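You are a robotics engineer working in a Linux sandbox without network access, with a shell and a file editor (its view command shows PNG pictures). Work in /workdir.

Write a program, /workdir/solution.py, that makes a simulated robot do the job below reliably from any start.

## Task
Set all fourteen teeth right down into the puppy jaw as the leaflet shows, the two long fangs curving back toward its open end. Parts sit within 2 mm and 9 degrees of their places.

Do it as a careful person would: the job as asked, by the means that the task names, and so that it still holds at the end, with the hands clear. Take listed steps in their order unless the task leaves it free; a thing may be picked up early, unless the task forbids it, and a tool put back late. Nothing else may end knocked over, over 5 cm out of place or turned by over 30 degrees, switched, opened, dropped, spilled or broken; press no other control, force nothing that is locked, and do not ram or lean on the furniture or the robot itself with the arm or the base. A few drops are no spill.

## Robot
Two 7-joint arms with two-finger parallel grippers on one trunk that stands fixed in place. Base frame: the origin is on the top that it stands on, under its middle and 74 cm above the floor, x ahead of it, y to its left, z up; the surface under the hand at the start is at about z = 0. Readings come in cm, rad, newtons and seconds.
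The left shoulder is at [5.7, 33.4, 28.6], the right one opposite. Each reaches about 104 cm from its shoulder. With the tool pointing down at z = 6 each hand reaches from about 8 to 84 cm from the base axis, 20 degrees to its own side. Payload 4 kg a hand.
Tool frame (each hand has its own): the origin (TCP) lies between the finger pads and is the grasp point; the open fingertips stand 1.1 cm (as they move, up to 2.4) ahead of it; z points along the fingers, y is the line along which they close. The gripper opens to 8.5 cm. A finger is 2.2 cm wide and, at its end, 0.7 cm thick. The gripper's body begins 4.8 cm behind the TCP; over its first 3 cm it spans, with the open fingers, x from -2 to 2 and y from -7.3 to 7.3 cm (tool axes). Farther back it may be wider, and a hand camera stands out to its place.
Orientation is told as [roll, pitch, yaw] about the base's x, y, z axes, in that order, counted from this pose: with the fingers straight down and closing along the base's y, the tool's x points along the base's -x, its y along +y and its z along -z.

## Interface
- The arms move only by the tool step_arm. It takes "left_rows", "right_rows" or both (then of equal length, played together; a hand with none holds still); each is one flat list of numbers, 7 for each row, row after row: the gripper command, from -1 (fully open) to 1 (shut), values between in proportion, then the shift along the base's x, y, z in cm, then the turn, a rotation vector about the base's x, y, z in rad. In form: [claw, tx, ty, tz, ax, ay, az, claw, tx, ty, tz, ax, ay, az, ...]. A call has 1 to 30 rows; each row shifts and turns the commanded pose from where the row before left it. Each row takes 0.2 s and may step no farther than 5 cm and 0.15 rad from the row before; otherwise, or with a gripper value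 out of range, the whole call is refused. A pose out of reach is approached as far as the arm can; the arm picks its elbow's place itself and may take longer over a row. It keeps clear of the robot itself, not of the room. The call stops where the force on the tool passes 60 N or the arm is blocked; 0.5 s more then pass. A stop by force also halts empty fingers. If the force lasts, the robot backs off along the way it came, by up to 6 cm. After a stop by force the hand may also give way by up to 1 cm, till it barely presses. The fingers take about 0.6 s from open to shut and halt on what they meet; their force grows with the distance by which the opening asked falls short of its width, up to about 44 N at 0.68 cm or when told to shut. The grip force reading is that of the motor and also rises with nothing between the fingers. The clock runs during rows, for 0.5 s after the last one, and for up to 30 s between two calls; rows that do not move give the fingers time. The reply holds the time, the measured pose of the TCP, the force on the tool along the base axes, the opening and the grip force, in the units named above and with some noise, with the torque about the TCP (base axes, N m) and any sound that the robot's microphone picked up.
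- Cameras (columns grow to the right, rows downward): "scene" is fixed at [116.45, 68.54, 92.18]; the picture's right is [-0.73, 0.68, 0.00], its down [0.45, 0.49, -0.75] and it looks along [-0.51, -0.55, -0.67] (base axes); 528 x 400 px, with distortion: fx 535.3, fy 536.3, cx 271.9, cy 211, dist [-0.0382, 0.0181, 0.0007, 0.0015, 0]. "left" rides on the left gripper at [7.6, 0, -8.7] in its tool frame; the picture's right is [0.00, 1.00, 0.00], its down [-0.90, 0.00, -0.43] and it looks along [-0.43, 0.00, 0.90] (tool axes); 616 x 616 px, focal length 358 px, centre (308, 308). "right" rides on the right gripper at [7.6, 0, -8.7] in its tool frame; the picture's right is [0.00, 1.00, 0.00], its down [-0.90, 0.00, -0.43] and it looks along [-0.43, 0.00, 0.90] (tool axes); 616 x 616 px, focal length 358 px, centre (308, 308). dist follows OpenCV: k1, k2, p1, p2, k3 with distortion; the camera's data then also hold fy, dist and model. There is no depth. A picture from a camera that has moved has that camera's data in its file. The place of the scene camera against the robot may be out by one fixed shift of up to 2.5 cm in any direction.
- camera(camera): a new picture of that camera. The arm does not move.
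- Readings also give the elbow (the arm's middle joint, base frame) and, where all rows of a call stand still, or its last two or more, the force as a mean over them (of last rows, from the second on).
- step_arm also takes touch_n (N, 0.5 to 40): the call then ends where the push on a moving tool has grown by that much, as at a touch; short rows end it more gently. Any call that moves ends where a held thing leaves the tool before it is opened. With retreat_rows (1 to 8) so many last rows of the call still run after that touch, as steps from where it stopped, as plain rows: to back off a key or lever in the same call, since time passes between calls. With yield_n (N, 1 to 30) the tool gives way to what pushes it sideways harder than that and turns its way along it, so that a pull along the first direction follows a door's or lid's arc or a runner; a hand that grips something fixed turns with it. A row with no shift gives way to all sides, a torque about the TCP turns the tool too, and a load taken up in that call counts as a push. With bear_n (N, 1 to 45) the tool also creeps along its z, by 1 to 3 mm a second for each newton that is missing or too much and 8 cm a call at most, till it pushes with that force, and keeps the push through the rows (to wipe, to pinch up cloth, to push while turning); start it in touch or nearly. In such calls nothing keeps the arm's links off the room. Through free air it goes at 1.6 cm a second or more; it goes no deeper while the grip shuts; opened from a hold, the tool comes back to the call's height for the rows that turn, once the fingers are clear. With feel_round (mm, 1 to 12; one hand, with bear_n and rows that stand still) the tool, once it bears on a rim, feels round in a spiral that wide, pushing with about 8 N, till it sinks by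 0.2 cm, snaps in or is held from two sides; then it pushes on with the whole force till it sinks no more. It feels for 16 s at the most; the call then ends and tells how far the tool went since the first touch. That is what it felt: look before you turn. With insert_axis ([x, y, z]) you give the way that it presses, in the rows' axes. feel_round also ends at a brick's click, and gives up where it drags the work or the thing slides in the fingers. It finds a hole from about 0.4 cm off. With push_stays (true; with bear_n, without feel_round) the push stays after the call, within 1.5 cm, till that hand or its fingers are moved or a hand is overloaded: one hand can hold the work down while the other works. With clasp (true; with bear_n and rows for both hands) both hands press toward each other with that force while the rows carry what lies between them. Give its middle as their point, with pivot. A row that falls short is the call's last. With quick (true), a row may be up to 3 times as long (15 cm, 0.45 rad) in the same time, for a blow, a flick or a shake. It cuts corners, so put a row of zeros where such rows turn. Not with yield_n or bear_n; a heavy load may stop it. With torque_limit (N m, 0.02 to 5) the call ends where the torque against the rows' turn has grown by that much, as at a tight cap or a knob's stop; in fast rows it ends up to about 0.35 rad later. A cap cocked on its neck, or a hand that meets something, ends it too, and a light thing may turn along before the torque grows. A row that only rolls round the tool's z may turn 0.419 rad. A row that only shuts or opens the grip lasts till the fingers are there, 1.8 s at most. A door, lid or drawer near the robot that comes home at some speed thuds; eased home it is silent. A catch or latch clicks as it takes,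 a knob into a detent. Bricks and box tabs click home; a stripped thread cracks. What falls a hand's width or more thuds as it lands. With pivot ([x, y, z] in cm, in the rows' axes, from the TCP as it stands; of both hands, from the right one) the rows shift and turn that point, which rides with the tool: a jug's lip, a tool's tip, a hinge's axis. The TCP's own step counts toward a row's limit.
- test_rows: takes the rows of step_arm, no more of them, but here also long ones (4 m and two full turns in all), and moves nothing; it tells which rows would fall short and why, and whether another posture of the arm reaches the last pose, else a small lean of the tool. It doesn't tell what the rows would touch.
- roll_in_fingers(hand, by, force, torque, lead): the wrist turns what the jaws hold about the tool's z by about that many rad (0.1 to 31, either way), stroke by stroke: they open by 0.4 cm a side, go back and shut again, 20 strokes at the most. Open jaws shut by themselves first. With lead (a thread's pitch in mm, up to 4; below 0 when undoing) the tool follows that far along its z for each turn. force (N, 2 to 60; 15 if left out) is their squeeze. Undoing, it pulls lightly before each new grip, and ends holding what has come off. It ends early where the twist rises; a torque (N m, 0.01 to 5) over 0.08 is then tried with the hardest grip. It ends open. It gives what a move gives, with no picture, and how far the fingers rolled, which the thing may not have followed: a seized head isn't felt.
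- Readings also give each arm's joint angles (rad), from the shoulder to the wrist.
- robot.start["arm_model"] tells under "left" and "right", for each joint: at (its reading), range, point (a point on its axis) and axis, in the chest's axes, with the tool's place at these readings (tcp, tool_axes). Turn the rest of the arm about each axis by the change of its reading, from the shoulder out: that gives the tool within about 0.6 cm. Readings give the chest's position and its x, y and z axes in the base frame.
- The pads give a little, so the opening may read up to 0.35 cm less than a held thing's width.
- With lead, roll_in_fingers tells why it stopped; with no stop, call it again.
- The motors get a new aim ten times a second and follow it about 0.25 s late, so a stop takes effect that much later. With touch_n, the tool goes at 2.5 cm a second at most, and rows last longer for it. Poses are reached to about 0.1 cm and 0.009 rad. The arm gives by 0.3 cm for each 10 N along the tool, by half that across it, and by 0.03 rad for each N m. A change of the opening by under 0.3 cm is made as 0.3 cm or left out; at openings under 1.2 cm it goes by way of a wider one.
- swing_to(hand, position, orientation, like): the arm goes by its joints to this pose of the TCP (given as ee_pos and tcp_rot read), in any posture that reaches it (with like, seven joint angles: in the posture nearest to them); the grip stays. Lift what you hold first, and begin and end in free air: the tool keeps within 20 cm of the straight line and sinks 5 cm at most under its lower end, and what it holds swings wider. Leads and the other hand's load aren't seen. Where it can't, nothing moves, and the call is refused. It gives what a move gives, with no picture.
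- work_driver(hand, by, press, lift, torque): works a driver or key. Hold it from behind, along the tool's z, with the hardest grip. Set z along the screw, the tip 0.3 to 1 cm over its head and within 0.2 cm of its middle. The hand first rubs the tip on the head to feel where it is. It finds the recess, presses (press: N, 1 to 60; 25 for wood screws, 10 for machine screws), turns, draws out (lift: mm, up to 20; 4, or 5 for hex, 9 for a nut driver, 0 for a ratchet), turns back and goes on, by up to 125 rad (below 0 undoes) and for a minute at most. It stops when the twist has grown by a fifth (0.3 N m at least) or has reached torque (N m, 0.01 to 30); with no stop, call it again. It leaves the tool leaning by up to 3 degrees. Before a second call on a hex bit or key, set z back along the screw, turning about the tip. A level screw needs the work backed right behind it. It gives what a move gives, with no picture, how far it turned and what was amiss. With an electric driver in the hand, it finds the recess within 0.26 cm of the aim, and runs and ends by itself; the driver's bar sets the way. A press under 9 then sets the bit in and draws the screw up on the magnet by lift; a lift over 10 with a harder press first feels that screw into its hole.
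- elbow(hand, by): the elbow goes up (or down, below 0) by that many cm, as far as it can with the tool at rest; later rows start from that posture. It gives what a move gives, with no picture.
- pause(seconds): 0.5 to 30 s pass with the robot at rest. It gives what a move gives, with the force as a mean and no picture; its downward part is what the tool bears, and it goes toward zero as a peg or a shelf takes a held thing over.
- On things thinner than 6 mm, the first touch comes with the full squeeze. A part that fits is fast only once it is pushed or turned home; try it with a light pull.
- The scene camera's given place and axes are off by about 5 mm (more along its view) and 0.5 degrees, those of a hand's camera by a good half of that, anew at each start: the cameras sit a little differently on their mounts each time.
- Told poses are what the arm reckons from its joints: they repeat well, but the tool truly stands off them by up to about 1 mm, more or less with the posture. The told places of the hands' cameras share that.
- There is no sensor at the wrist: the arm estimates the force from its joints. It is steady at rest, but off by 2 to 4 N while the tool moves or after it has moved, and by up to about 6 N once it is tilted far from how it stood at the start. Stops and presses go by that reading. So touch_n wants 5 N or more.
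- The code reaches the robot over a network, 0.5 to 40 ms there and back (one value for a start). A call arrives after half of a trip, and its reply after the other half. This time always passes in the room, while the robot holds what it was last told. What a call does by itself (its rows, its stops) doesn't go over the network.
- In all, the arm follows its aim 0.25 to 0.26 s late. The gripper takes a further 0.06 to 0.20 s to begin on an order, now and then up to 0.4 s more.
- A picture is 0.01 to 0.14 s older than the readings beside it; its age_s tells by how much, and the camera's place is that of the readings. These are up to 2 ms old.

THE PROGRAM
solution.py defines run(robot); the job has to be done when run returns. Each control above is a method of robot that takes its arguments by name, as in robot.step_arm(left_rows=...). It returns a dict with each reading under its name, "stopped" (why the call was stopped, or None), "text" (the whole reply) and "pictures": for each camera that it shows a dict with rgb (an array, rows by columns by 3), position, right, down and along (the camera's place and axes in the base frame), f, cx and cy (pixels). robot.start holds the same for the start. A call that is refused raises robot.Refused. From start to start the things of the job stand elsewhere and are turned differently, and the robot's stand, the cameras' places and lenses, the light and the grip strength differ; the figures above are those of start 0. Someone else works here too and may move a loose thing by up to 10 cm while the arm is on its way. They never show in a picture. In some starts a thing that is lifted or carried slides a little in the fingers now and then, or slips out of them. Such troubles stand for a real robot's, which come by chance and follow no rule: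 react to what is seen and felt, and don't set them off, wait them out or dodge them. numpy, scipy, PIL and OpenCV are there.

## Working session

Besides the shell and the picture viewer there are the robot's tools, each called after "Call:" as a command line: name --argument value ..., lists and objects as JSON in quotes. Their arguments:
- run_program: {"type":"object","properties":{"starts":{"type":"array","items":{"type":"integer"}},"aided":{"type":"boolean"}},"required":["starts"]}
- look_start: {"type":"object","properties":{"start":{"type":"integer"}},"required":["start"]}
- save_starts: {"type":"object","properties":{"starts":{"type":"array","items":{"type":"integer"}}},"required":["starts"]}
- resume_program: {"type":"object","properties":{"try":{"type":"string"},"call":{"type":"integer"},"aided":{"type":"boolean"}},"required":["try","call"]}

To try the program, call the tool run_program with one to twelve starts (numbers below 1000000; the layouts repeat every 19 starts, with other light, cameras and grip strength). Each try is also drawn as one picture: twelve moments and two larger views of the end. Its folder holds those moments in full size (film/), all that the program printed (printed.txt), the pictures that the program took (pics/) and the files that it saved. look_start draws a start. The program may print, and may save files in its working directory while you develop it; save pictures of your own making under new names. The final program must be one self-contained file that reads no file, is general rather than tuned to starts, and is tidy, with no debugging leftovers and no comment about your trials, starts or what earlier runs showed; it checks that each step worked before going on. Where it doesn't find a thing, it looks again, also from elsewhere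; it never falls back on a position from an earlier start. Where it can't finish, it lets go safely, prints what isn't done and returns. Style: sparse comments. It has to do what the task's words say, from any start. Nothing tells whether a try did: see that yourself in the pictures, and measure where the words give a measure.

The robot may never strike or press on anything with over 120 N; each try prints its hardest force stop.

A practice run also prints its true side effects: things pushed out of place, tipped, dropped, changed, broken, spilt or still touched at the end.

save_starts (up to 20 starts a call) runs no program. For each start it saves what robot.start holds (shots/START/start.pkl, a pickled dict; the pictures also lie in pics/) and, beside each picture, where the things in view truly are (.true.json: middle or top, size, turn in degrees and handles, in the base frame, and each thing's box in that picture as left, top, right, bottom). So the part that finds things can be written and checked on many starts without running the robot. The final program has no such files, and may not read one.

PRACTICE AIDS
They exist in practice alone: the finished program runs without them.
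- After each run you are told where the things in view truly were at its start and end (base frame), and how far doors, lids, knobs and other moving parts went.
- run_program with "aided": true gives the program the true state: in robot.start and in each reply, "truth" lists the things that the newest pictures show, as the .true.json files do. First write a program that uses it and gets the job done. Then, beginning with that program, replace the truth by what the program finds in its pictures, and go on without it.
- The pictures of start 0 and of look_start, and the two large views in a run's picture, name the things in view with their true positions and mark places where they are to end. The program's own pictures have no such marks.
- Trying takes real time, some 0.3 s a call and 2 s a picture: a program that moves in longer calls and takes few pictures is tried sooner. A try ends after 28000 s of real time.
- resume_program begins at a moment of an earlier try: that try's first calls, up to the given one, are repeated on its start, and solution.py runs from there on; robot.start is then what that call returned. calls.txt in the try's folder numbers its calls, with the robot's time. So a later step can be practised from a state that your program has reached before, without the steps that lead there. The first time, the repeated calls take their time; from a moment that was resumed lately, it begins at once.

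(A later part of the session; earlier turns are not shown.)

View /workdir/pics/hands_a.png

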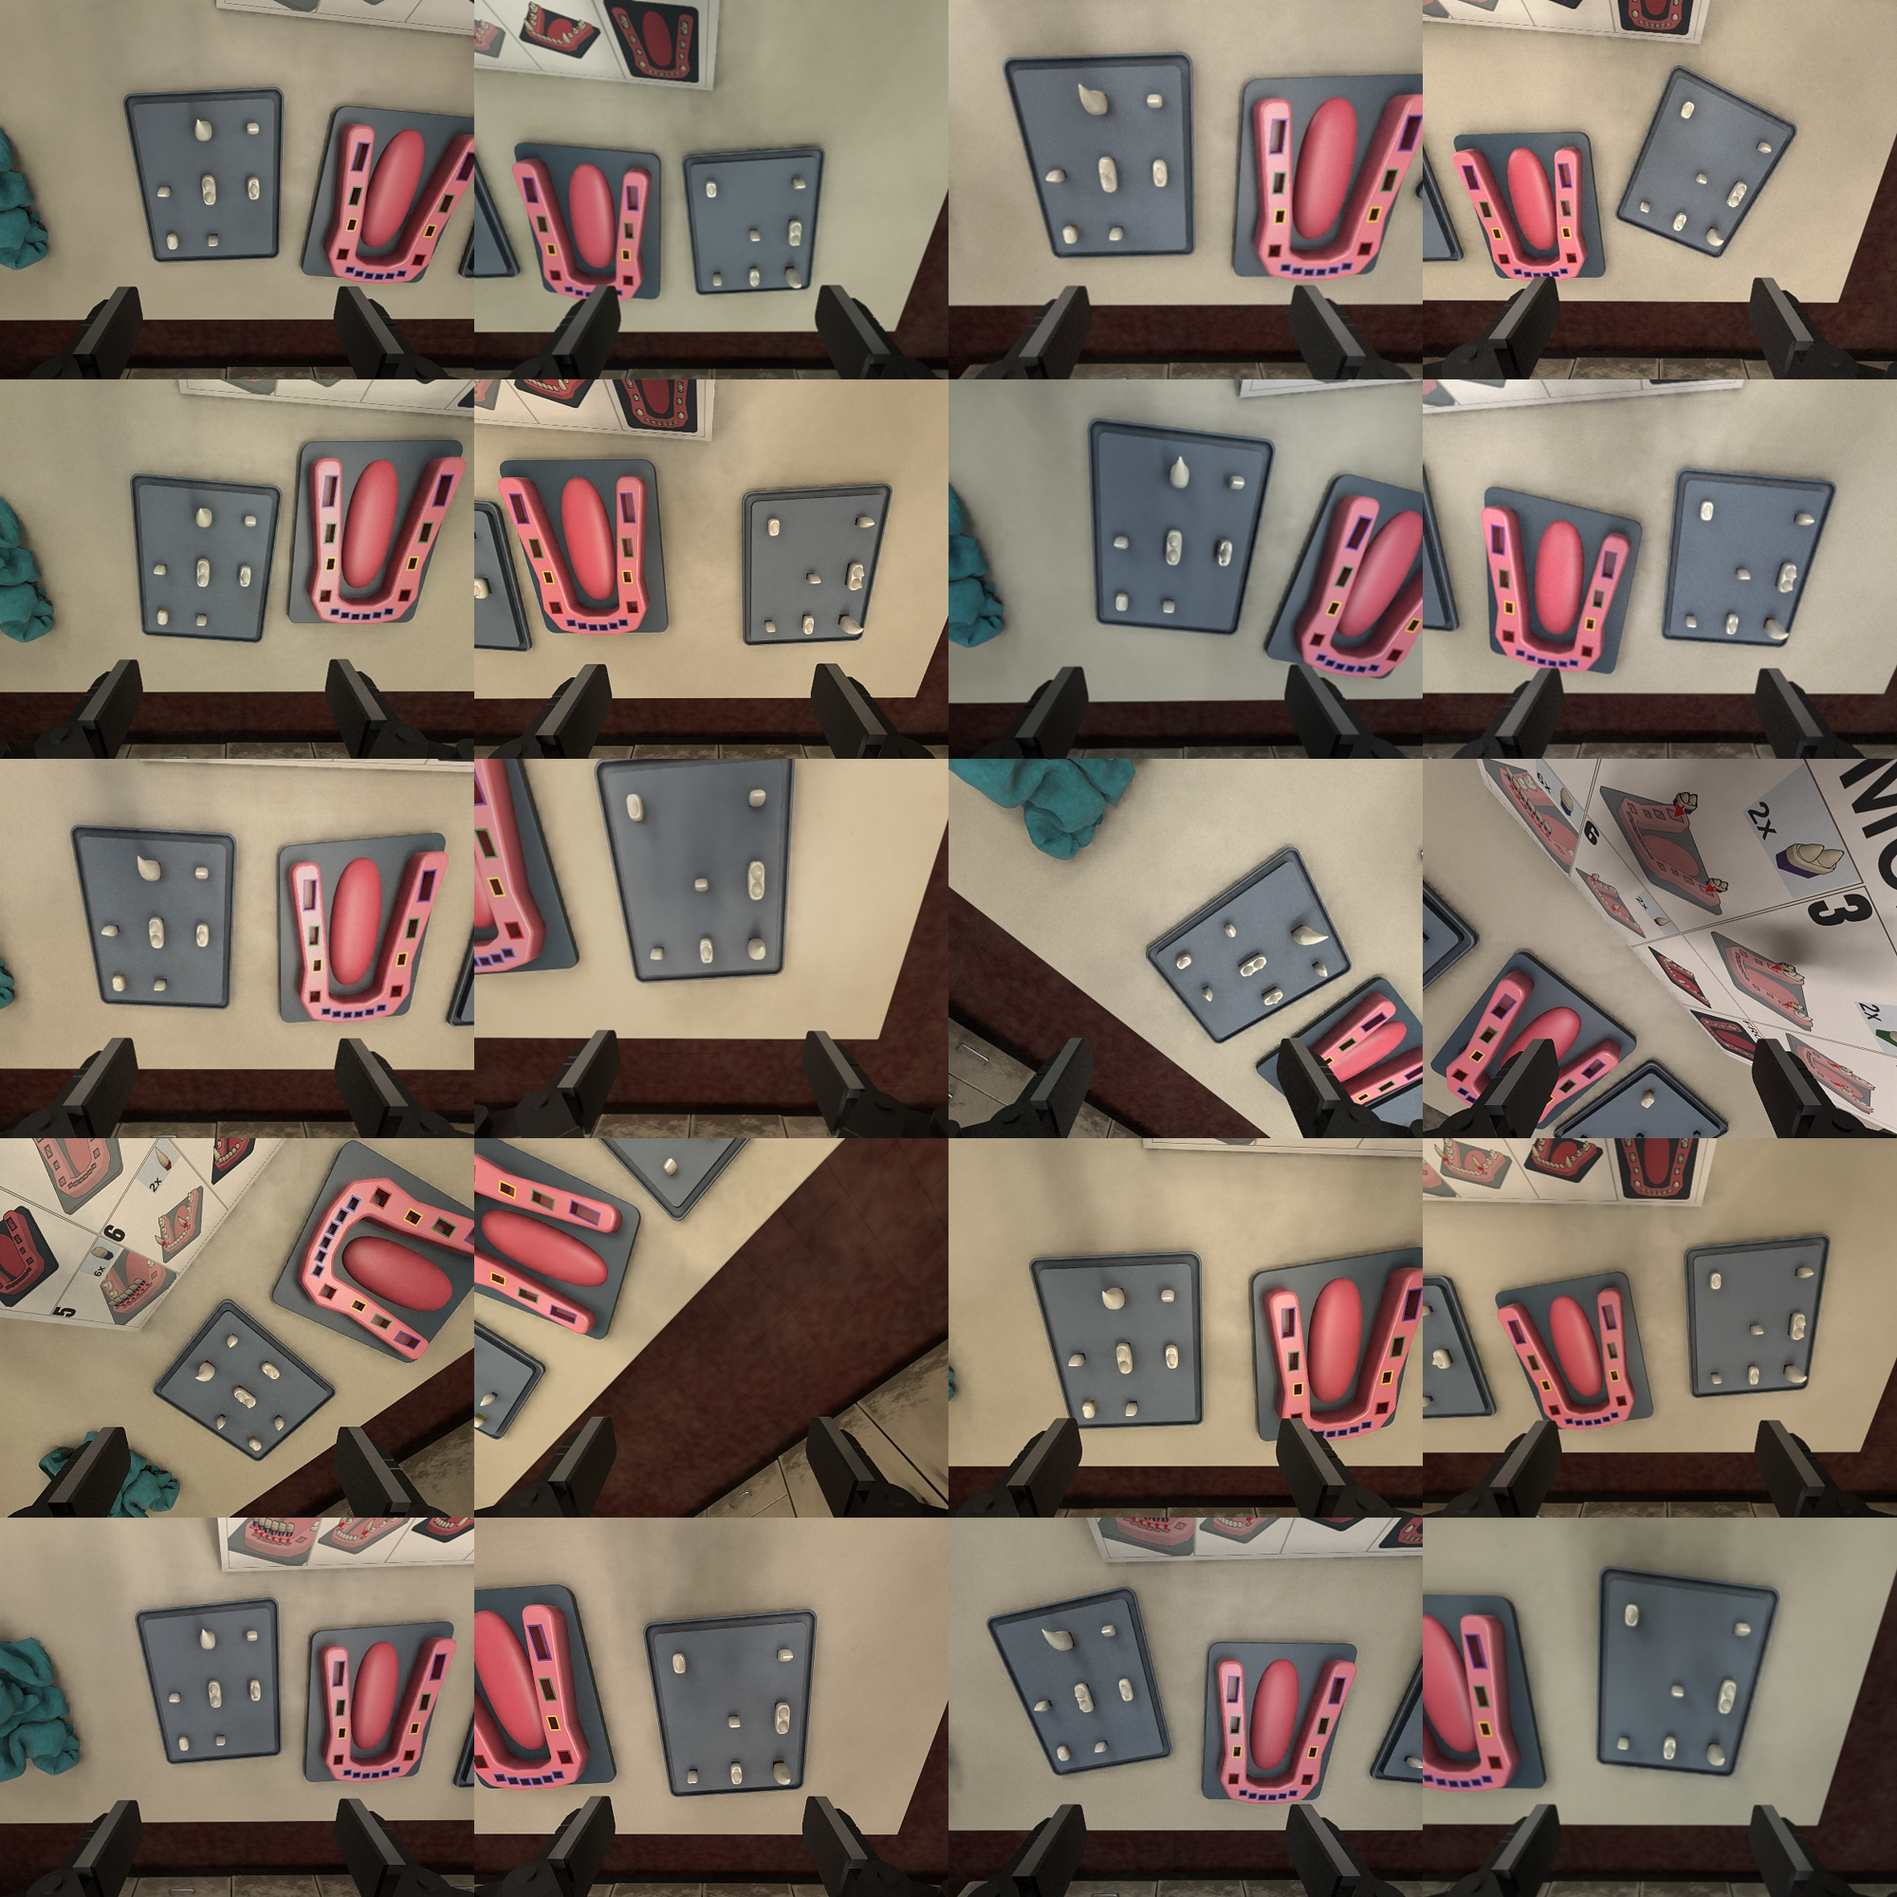

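View /workdir/pics/leaf.png

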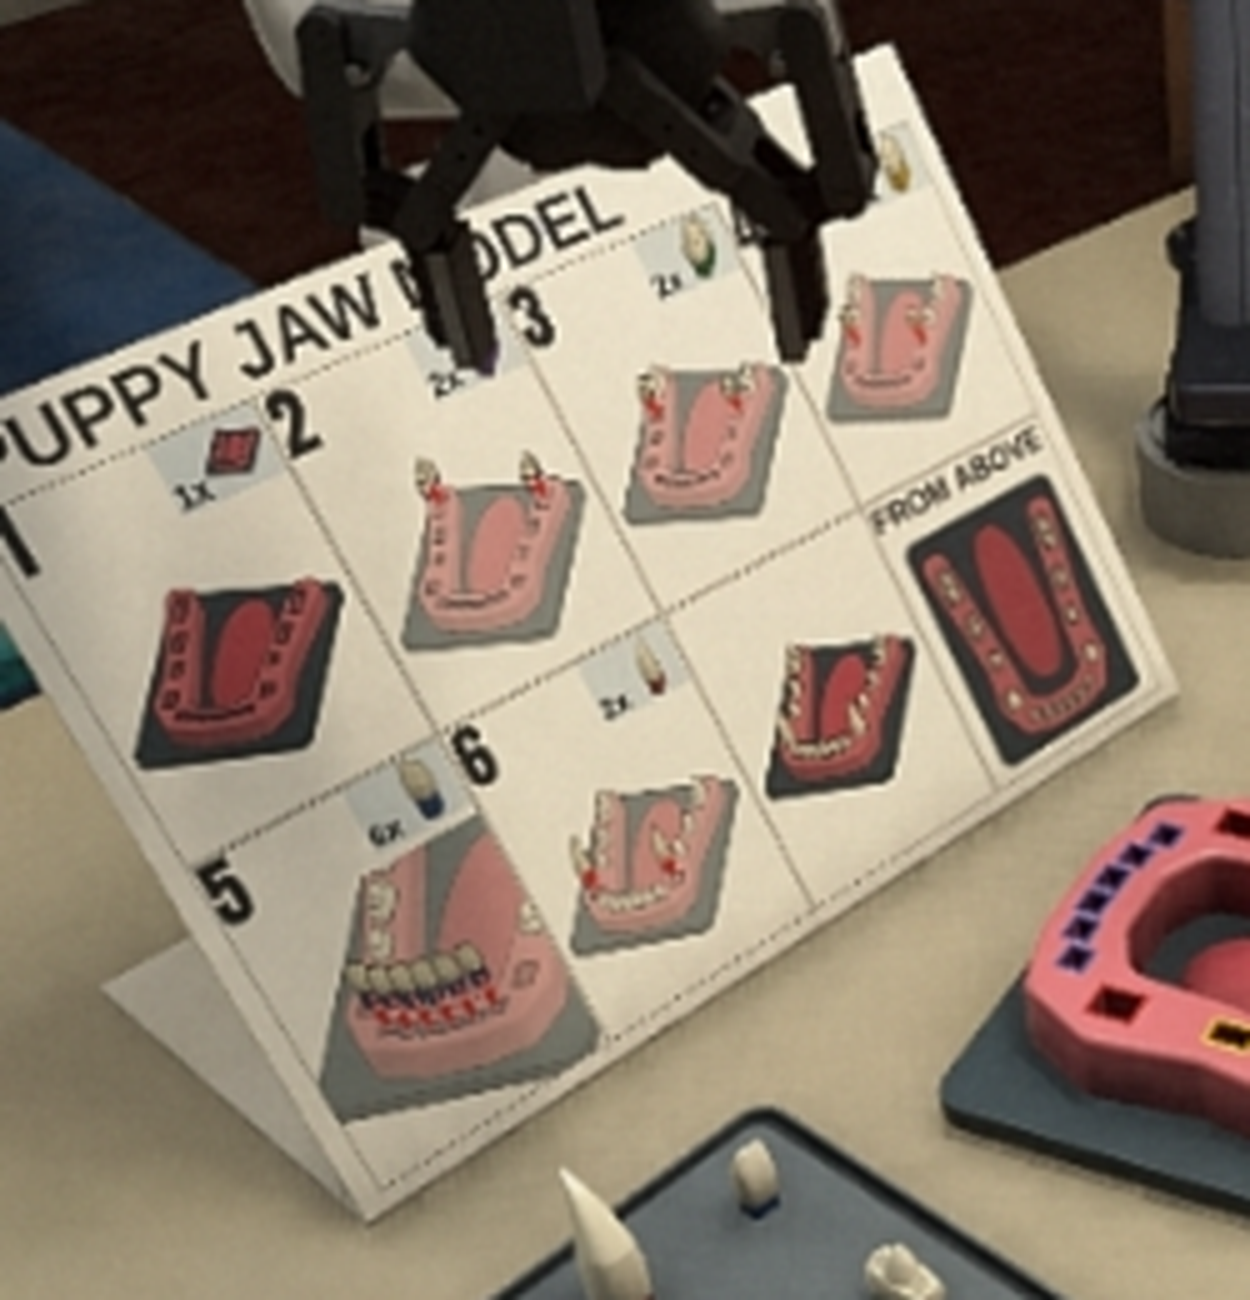

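```bash
cd /workdir; mkdir -p dev; cat > dev/base.py <<'EOF'
import numpy as np, pickle, time
from scipy.spatial.transform import Rotation as Rot
R0=np.diag([-1.,1.,-1.])
def Rof(rpy): return Rot.from_euler('xyz',rpy).as_matrix()@R0
def Rz(a): return Rot.from_rotvec([0,0,a]).as_matrix()
class Bot:
    def __init__(s,robot):
        s.r=robot; s.last=robot.start; s.claw={'left':-1,'right':-1}; s.shots=[]
    def pose(s,h): return np.array(s.last[h+'_ee_pos'],float),Rof(s.last[h+'_tcp_rot'])
    def rows(s,h,p,R,step=4,astep=0.14,via=None):
        p0,Rc=s.pose(h)
        rv=Rot.from_matrix(R@Rc.T).as_rotvec()
        d=np.array(p)-p0
        n=int(max(1,np.ceil(np.linalg.norm(d)/step),np.ceil(np.linalg.norm(rv)/astep)))
        return [[s.claw[h],*(d/n),*(rv/n)] for _ in range(n)]
    def do(s,h,rows,**k):
        for i in range(0,len(rows),30):
            s.last=s.r.step_arm(**{h+'_rows':[float(x) for r in rows[i:i+30] for x in r]},**k)
            if s.last['stopped']: print('STOP',s.last['stopped']); break
        return s.last
    def go(s,h,p,R,step=4,**k):
        s.do(h,s.rows(h,p,R,step),**k)
        q,Q=s.pose(h)
        print(h,'err',np.round(q-p,2),np.round(Rot.from_matrix(Q@R.T).as_rotvec(),3),'j',s.last[h+'_joint angles'],'t',s.last['t'])
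    def shot(s,h,tag=''):
        r=s.r.camera(camera=h)
        d=dict(r['pictures'][h]); d['hand']=h; d['tag']=tag
        d['read']={k:v for k,v in r.items() if k not in('pictures',)}
        d['last']={k:v for k,v in s.last.items() if k not in('pictures',)}
        s.shots.append(d); return d
    def aim(s,h,target,dist,yaw,tilt):
        # camera looks at target from dist; tilt = extra lean of the tool about its y
        R=Rz(yaw)@Rot.from_rotvec([0,-tilt,0]).as_matrix()@R0
        al=R@np.array([-.432,0,.902])
        return np.array(target)-dist*al-R@np.array([7.6,0,-8.7]),R
    def save(s): pickle.dump(s.shots,open('shots.pkl','wb'))
EOF
cat > dev/ex1.py <<'EOF'
def run(robot):
    b=Bot(robot)
    J=np.array([48.8,6.3,4.4])
    b.go('right',[43,-30,32],R0)
    print(b.last['text'], b.last.keys(), b.last['pictures'].keys())
    h='left'
    for yaw,tilt,dist,tg in [(0,0,26,J),(0,-.44,24,J),(0,-.44,17,J+[7,0,0]),(0,0,18,J+[7,0,0]),(0,0,18,J+[-3,5,0]),(0,0,18,J+[-3,-5,0]),(.8,0,24,J),(1.57,0,24,J),(1.57,-.44,20,J),(2.3,0,24,J),(3.14,0,24,J),(3.14,0,18,J+[6,0,0])]:
        p,R=b.aim(h,tg,dist,yaw,tilt); b.go(h,p,R); b.shot(h,'jaw')
    print(b.shots[-1]['read'])
    b.go(h,[52,8,25],Rz(3.14)@R0)
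    for y in (-8,8):
        p,R=b.aim(h,[22,y,13],26,3.14,0.5); b.go(h,p,R); b.shot(h,'leaf')
    b.go(h,[48,30,25],Rz(3.14)@R0)
    for yaw,tilt,dist,tg in [(3.14,0,20,[50,32,3]),(3.14,.5,17,[55,33,3]),(1.57,0,20,[50,32,3]),(1.57,.5,18,[52,26,3]),(.8,0,20,[50,32,3]),(0,0,20,[50,32,3]),(0,-.44,20,[50,32,3])]:
        b.go(h,b.pose(h)[0]*[1,1,0]+[0,0,18],b.pose(h)[1])
        p,R=b.aim(h,tg,dist,yaw,tilt); b.go(h,[p[0],p[1],18],R); p[2]=max(p[2],11); b.go(h,p,R); b.shot(h,'tray')
    b.go(h,[45,30,25],R0)
    b.save()
EOF
cat dev/base.py dev/ex1.py > solution.py
python3 -c "
import json,numpy as np
for s in range(19):
    T={}
    for c in ['scene','left','right']:
        for t in json.load(open(f'shots/{s}/pics/000_{c}.true.json'))['things']:
            T[(t['name'],tuple(t['centre']))]=t
    L=[(t['centre'][:2],t['yaw']) for t in T.values() if 'large' in t['name']]
    J=[(t['centre'][:2],t['yaw']) for t in T.values() if t['name']=='puppy jaw']
    print(s,J,L)
"
```

```text
0 [([48.8, 6.3], 85.0)] [([45.8, -18.8], 92.0), ([48.4, 36.8], 93.0)]
1 [([52.1, -5.4], 91.0)] [([49.5, -30.9], 91.0), ([48.2, 26.6], 66.0)]
2 [([43.2, 3.3], 90.0)] [([46.9, -19.7], 85.0), ([45.7, 41.2], 93.0)]
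3 [([51.5, -5.1], 77.0)] [([44.9, -30.5], 84.0), ([48.4, 26.6], 86.0)]
4 [([47.2, 5.7], 94.0)] [([45.7, -20.9], 87.0), ([48.2, 38.9], 94.0)]
5 [([60.7, 27.1], 46.0)] [([42.6, 8.5], 35.0), ([81.6, 46.5], 42.0)]
6 [([38.7, 4.2], -24.0)] [([57.7, -14.5], 140.0), ([16.5, 27.0], 135.0)]
7 [([50.9, 7.5], 99.0)] [([50.1, -19.7], 92.0), ([44.7, 40.6], 95.0)]
8 [([48.0, 3.9], 93.0)] [([44.6, -20.8], 95.0), ([49.5, 37.4], 94.0)]
9 [([50.5, -2.9], 89.0)] [([45.0, -29.9], 101.0), ([48.9, 32.0], 84.0)]
10 [([53.4, -5.7], 99.0)] [([50.7, -30.5], 93.0), ([48.1, 29.2], 91.0)]
11 [([53.9, 6.2], -84.0)] [([48.3, -17.7], 95.0), ([46.4, 39.4], 109.0)]
12 [([50.6, 7.6], 90.0)] [([45.8, -17.8], 91.0), ([49.0, 39.9], 86.0)]
13 [([50.7, 5.2], 104.0)] [([47.2, -20.8], 95.0), ([47.3, 38.8], 98.0)]
14 [([46.9, 6.5], 100.0)] [([48.9, -19.7], 97.0), ([45.7, 38.6], 81.0)]
15 [([47.9, -4.3], 92.0)] [([45.2, -29.0], 84.0), ([50.2, 27.5], 77.0)]
16 [([46.0, -3.7], 100.0)] [([48.1, -27.7], 89.0), ([48.3, 26.1], 89.0)]
17 [([45.3, -3.9], 73.0)] [([48.9, -31.1], 85.0), ([49.4, 29.8], 95.0)]
18 [([45.3, 6.7], 81.0)] [([45.0, -19.6], 89.0), ([46.4, 42.0], 93.0)]
```

Call:
run_program --starts '[0]' --aided true

```text
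start 0: the program ran to its end; ended at 63 s after 60 calls; force stops 0; side effects: none; picture: runs/002_start0/film.png
truly, at the start (base frame, cm): puppy jaw middle [48.8, 6.3, 2.2], turned 85.0 degrees; incisor tooth middle [46.1, -24.8, 2.6], turned 92.0 degrees; incisor tooth middle [38.1, -13.1, 2.6], turned 92.0 degrees; incisor tooth middle [53.3, -18.5, 2.6], turned 92.0 degrees; canine tooth middle [38.2, -19.1, 4.1], turned 92.0 degrees; small cheek tooth middle [53.6, -24.5, 2.6], turned 92.0 degrees; medium cheek tooth middle [45.6, -12.8, 2.8], turned 92.0 degrees; large cheek tooth middle [45.8, -18.8, 2.9], turned 92.0 degrees; incisor tooth middle [56.7, 25.3, 2.6], turned 93.0 degrees; incisor tooth middle [48.8, 30.8, 2.6], turned 93.0 degrees; incisor tooth middle [41.0, 36.4, 2.6], turned 93.0 degrees; canine tooth middle [55.8, 37.3, 4.1], turned 93.0 degrees; small cheek tooth middle [41.7, 24.4, 2.6], turned 93.0 degrees; medium cheek tooth middle [56.3, 31.3, 2.8], turned 93.0 degrees; large cheek tooth middle [48.4, 36.8, 2.9], turned 93.0 degrees; puppy jaw parts tray middle [45.8, -18.8, 0.8], turned 92.0 degrees
truly, at the end (base frame, cm): puppy jaw middle [48.8, 6.3, 2.2], turned 85.0 degrees; incisor tooth middle [46.1, -24.8, 2.6], turned 92.0 degrees; incisor tooth middle [38.1, -13.1, 2.6], turned 92.0 degrees; incisor tooth middle [53.3, -18.5, 2.6], turned 92.0 degrees; canine tooth middle [38.2, -19.1, 4.1], turned 92.0 degrees; small cheek tooth middle [53.6, -24.5, 2.6], turned 92.0 degrees; medium cheek tooth middle [45.6, -12.8, 2.8], turned 92.0 degrees; large cheek tooth middle [45.8, -18.8, 2.9], turned 92.0 degrees; incisor tooth middle [56.7, 25.3, 2.6], turned 93.0 degrees; incisor tooth middle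 [48.8, 30.8, 2.6], turned 93.0 degrees; incisor tooth middle [41.0, 36.4, 2.6], turned 93.0 degrees; canine tooth middle [55.8, 37.3, 4.1], turned 93.0 degrees; small cheek tooth middle [41.7, 24.4, 2.6], turned 93.0 degrees; medium cheek tooth middle [56.3, 31.3, 2.8], turned 93.0 degrees; large cheek tooth middle [48.4, 36.8, 2.9], turned 93.0 degrees; puppy jaw parts tray middle [48.8, 30.8, 0.8], turned 93.0 degrees
 -0.004] j [0.119, 0.321, 0.075, 1.66, -0.03, 1.161, -0.03] t 31.6
left err [-0.06 -0.04  0.02] [ 0.001 -0.    -0.001] j [0.117, 0.403, 0.07, 1.789, -0.035, 0.949, -0.026] t 32.5
left err [ 0.04 -0.04 -0.01] [0.003 0.005 0.002] j [0.077, 0.466, 0.079, 1.686, -0.038, 0.997, 0.014] t 33.2
left err [-0.04  0.01  0.  ] [-0.002 -0.002  0.002] j [0.066, 0.543, 0.07, 1.772, -0.051, 0.826, 0.028] t 34.9
left err [-0.03  0.08  0.09] [ 0.    -0.001 -0.   ] j [0.068, 0.457, 0.075, 1.696, -0.04, 0.986, 0.021] t 35.9
left err [ 0.05  0.01 -0.02] [-0.    -0.004 -0.   ] j [0.026, 1.016, 0.087, 0.731, -0.058, 1.892, 0.037] t 37.5
left err [-0.01 -0.07 -0.07] [ 0.     0.003 -0.   ] j [0.028, 1.08, 0.082, 0.824, -0.059, 1.742, 0.037] t 38.5
left err [-0.05  0.02  0.1 ] [-0.    -0.004  0.   ] j [0.026, 1.014, 0.084, 0.733, -0.054, 1.895, 0.033] t 39.4
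left err [-0.01 -0.05 -0.02] [ 0.003 -0.009 -0.003] j [-0.195, 0.466, -0.346, 1.724, 0.19, 0.976, 1.353] t 42.4
left err [ 0.02 -0.04 -0.05] [ 0.002  0.005 -0.001] j [-0.173, 0.56, -0.319, 1.785, 0.229, 0.836, 1.318] t 43.3
left err [-0.1  -0.03 -0.06] [-0.005  0.004 -0.   ] j [-0.201, 0.476, -0.353, 1.71, 0.185, 0.997, 1.356] t 45.0
left err [0.08 0.03 0.  ] [-0.001 -0.006  0.001] j [0.4, 0.674, -0.18, 1.461, 0.55, 1.34, 0.796] t 46.4
left err [0.01 0.16 0.03] [ 0.004  0.002 -0.   ] j [0.421, 0.773, -0.14, 1.525, 0.571, 1.194, 0.73] t 48.0
left err [-0.01 -0.01  0.05] [-0.001 -0.002  0.001] j [0.41, 0.672, -0.159, 1.457, 0.538, 1.34, 0.812] t 49.0
left err [-0.03 -0.1  -0.1 ] [ 0.004 -0.001 -0.001] j [-0.403, 0.518, -0.654, 1.735, 0.368, 1.012, 1.957] t 51.7
left err [0.01 0.06 0.  ] [-0.002  0.002  0.   ] j [-0.374, 0.606, -0.606, 1.806, 0.433, 0.869, 1.906] t 52.8
left err [-0.01  0.    0.06] [-0.001 -0.002  0.001] j [-0.414, 0.518, -0.66, 1.731, 0.363, 1.018, 1.965] t 53.8
left err [ 0.03 -0.04 -0.05] [ 0.002  0.004 -0.003] j [-0.55, 0.585, -0.873, 1.735, 0.506, 1.066, 2.649] t 55.5
left err [0.04 0.03 0.05] [ 0.002  0.003 -0.   ] j [-0.504, 0.663, -0.805, 1.812, 0.59, 0.929, 2.576] t 57.2
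left err [-0.01  0.03 -0.04] [-0.    -0.005 -0.002] j [-0.553, 0.583, -0.876, 1.74, 0.508, 1.061, 2.646] t 58.9
left err [-0.03 -0.05  0.  ] [-0.     0.001  0.002] j [-0.305, 0.946, -0.763, 1.093, 0.456, 1.726, 2.766] t 60.2
left err [ 0.02  0.03 -0.02] [0.003 0.001 0.002] j [-0.307, 1.016, -0.738, 1.164, 0.489, 1.6, 2.751] t 61.2
left err [ 0.03 -0.01  0.07] [-0.004 -0.002 -0.002] j [-0.63, 0.414, -0.977, 1.73, 0.363, 1.192, 2.7] t 63.3
```

```bash
cd /workdir; ls runs/002_start0 runs/002_start0/pics | head -40; head -30 runs/002_start0/printed.txt | cut -c1-400; python3 -c "
import pickle
from PIL import Image
S=pickle.load(open('runs/002_start0/shots.pkl','rb'))
print(S[0]['read'].keys()); print({k:v for k,v in S[0].items() if k not in ('rgb','read','last')})
print(S[0]['read'].get('left_ee_pos'),S[0]['last']['left_ee_pos'],S[0]['read']['t'],S[0]['last']['t'])
def mont(idx,name,n=3):
    W=Image.new('RGB',(616*n,470*((len(idx)+n-1)//n)))
    for k,i in enumerate(idx): W.paste(Image.fromarray(S[i]['rgb'][:470]),(616*(k%n),470*(k//n)))
    W.save('pics/'+name)
mont([1,2,3,11,12,13],'m1.png')
mont([14,15,16,17,19,20],'m2.png')
"
```

```text
runs/002_start0:
calls.txt
film
film.png
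pics
printed.txt
shots.pkl
solution.py

runs/002_start0/pics:
000_left.json
000_left.png
000_right.json
000_right.png
000_scene.json
000_scene.png
003_left.json
003_left.png
006_left.json
006_left.png
008_left.json
008_left.png
010_left.json
010_left.png
012_left.json
012_left.png
015_left.json
015_left.png
017_left.json
017_left.png
019_left.json
019_left.png
022_left.json
022_left.png
024_left.json
024_left.png
026_left.json
026_left.png
028_left.json
028_left.png
right err [-0.02 -0.03  0.04] [ 0.    -0.003  0.003] j [-0.433, 0.201, -0.621, 1.634, 0.12, 1.342, 2.939] t 1.5
t: 1.5
left_ee_pos: [38.77, 24.76, 32.03]
left_tcp_rot: [-0.001, 0.0, 0.0]
left_wrist_force: [-0.1, 0.1, 0.1]
left_wrist_torque: [-0.03, -0.01, 0.01]
left_gripper_width: 8.5
left_grip_force: 0.0
left_joint angles: [-0.688, 0.197, -1.1, 1.71, 0.18, 1.342, 2.697]
left_elbow: [11.4, 38.61, 69.99]
right_ee_pos: [42.98, -30.03, 32.04]
right_tcp_rot: [0.0, -0.003, 0.003]
right_wrist_force: [-1.7, 2.5, -0.1]
right_wrist_torque: [-0.46, -0.3, -0.08]
right_gripper_width: 8.5
right_grip_force: 0.0
right_joint angles: [-0.433, 0.201, -0.621, 1.634, 0.12, 1.342, 2.939]
right_elbow: [12.99, -36.89, 69.9]
right joints allow a turn about the tool's z of: [6.109, -0.175]
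chest position: [-0.01, -0.01, 28.6]
chest axes: [[1.0, -0.0001, 0.0], [0.0001, 1.0, 0.0], [0.0, 0.0, 1.0]] dict_keys(['stopped', 'text', 't', 'left_ee_pos', 'left_tcp_rot', 'left_wrist_force', 'left_wrist_torque', 'left_gripper_width', 'left_grip_force', 'left_joint angles', 'left_elbow', 'right_ee_pos', 'right_tcp_rot', 'right_wrist_force', 'right_wrist_torque', 'right_gripper_width', 'right_grip_force', 'right_joint angles', 'righ
left err [0.04 0.02 0.04] [-0.001  0.     0.   ] j [0.077, 0.658, -0.866, 1.567, 0.531, 1.168, 2.089] t 4.0
left err [-0.   -0.01 -0.  ] [ 0.    -0.003  0.003] j [0.159, 1.072, -0.826, 0.852, 0.412, 1.758, 2.381] t 6.1
left err [ 0.02 -0.02 -0.01] [-0.002  0.004 -0.003] j [0.272, 1.326, -0.752, 0.389, 0.49, 1.906, 2.576] t 7.3
left err [-0.03 -0.03  0.01] [ 0.004 -0.    -0.002] j [0.126, 0.899, -0.744, 1.312, 0.618, 1.164, 2.22] t 8.9
left err [ 0.04 -0.05  0.  ] [0. 0. 0.] j [0.002, 0.707, -0.787, 1.744, 0.6, 0.949, 2.108] t 10.9
left err [0.08 0.08 0.06] [0. 0. 0.] j [0.239, 0.796, -0.756, 1.543, 0.6, 1.047, 1.99] t 12.8
left err [-0.09 -0.06 -0.15] [ 0.001 -0.004  0.001] j [0.255, 0.651, -0.597, 1.515, 0.396, 1.094, 1.401] t 15.3
left err [0.1  0.01 0.09] [-0.002 -0.     0.004] j [0.37, 0.651, -0.393, 1.433, 0.262, 1.108, 0.759] t 17.1
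left err [-0.05 -0.01 -0.07] [ 0.002 -0.005 -0.001] j [-0.211, 0.679, -0.688, 1.81, -0.003, 0.621, 1.25] t 18.6
dict_keys(['stopped', 'text', 'taken', 'truth'])
{'position': array([37.59,  6.31, 27.85]), 'right': array([1.e-03, 1.e+00, 1.e-04]), 'down': array([ 0.9017, -0.001 ,  0.4322]), 'along': array([ 4.322e-01, -3.000e-04, -9.017e-01]), 'f': 357.8, 'cx': 308.0, 'cy': 308.0, 'age_s': 0.019, 'hand': 'left', 'tag': 'jaw'}Traceback (most recent call last):
  File "<string>", line 6, in <module>
    print(S[0]['read'].get('left_ee_pos'),S[0]['last']['left_ee_pos'],S[0]['read']['t'],S[0]['last']['t'])
                                                                      ~~~~~~~~~~~~^^^^^
KeyError: 't'
```

View /workdir/pics/m1.png

```text
The path /workdir/pics/m1.png does not exist. Please provide a valid path.
```

View /workdir/pics/m2.png

```text
The path /workdir/pics/m2.png does not exist. Please provide a valid path.
```

```bash
cd /workdir; cat > dev/view.py <<'EOF'
import pickle,numpy as np
from PIL import Image
def mont(ims,name,n=3,scale=1):
    ims=[Image.fromarray(i) if isinstance(i,np.ndarray) else i for i in ims]
    if scale!=1: ims=[i.resize((int(i.width*scale),int(i.height*scale)),Image.BICUBIC) for i in ims]
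    w=max(i.width for i in ims); h=max(i.height for i in ims)
    W=Image.new('RGB',(w*min(n,len(ims)),h*((len(ims)+n-1)//n)))
    for k,i in enumerate(ims): W.paste(i,(w*(k%n),h*(k//n)))
    W.save('/workdir/pics/'+name)
EOF
python3 -c "
import sys; sys.path.insert(0,'dev')
from view import *
S=pickle.load(open('runs/002_start0/shots.pkl','rb'))
print(S[0]['read']['text'],S[0]['read']['taken'], S[0]['last']['left_ee_pos'],S[0]['last']['left_tcp_rot'])
mont([S[i]['rgb'][:470] for i in [1,2,3,11,12,13]],'m1.png')
mont([S[i]['rgb'][:470] for i in [14,15,16,17,19,20]],'m2.png')
"; head -12 runs/002_start0/calls.txt | cut -c1-200
```

```text
taken  [45.21, 6.32, 19.19] [-0.001, 0.0, 0.0]
1 1.5 s step_arm
2 4.0 s step_arm
3 4.0 s camera
4 6.1 s step_arm
5 6.2 s camera
6 7.3 s step_arm
7 7.3 s camera
8 8.9 s step_arm
9 9.0 s camera
10 10.9 s step_arm
11 10.9 s camera
12 12.8 s step_arm
```

View /workdir/pics/m1.png

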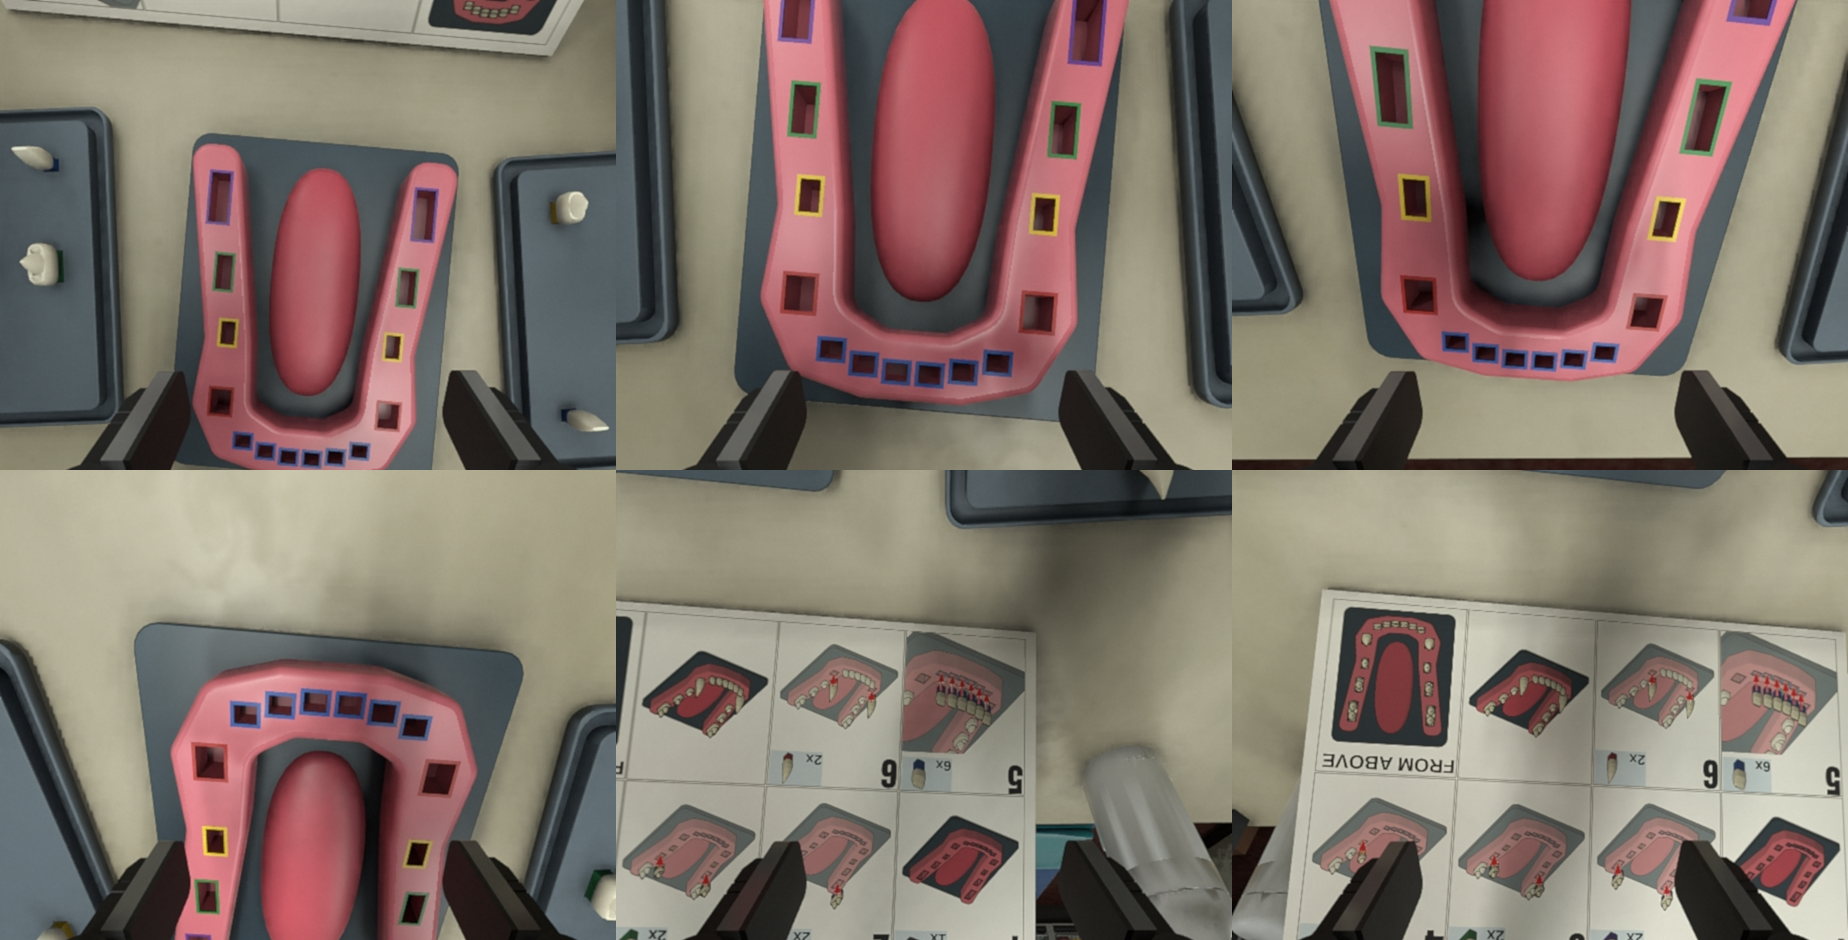

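View /workdir/pics/m2.png

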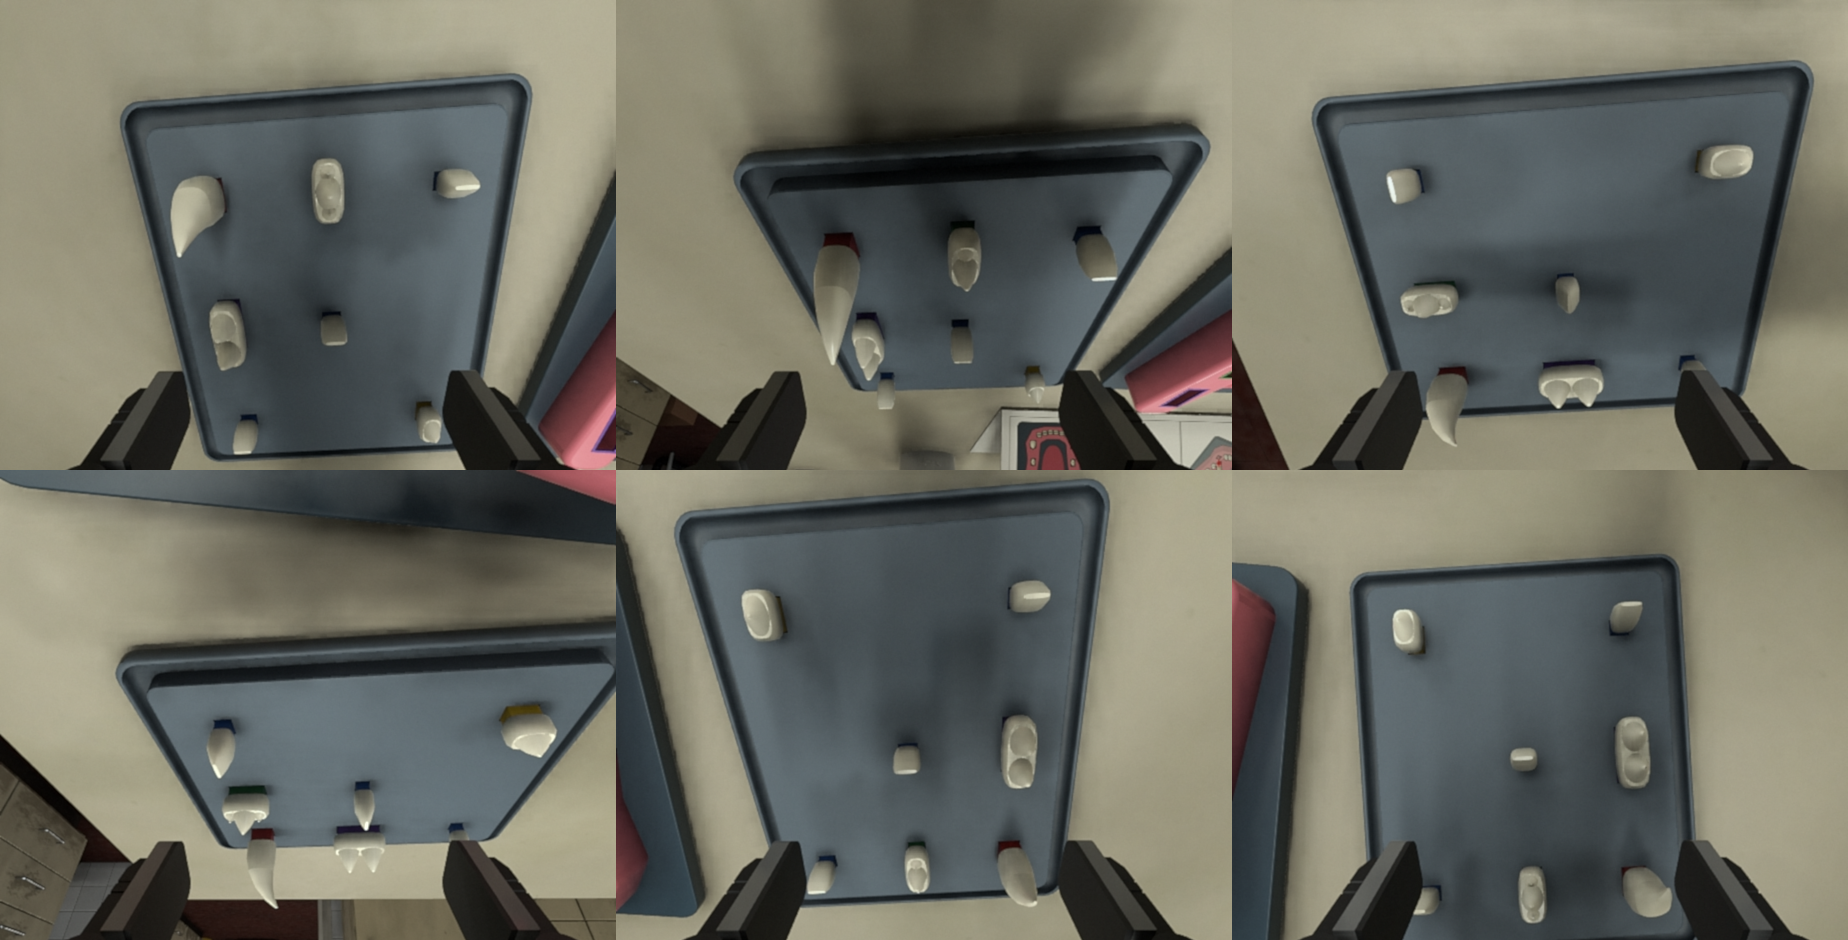

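```bash
cd /workdir; cat > dev/r1.py <<'EOF'
import sys; sys.path.insert(0,'dev')
from view import *
import cv2
S=pickle.load(open('runs/002_start0/shots.pkl','rb'))
def proj(s,P):
    d=P-s['position']; z=d@s['along']
    return np.stack([s['cx']+s['f']*(d@s['right'])/z,s['cy']+s['f']*(d@s['down'])/z],-1)
a=np.radians(85); ex=np.array([np.cos(a),np.sin(a),0]); ey=np.array([-np.sin(a),np.cos(a),0])
k=40
X,Y=np.meshgrid(np.arange(-10*k,10*k)/k,-np.arange(-12.5*k,12.5*k)/k)
P=np.array([48.8,6.3,4.4])+X[...,None]*ex+Y[...,None]*ey
ims=[]
for i in (1,3):
    uv=proj(S[i],P).astype(np.float32)
    im=cv2.remap(S[i]['rgb'],uv[...,0]-.5,uv[...,1]-.5,cv2.INTER_CUBIC)
    for g in range(0,800,40): im[::4,g]=255
    for g in range(20,1000,40): im[g,::4]=255
    ims.append(im)
mont(ims,'m1.png')
EOF
python3 dev/r1.py
```

```text
(no output)
```

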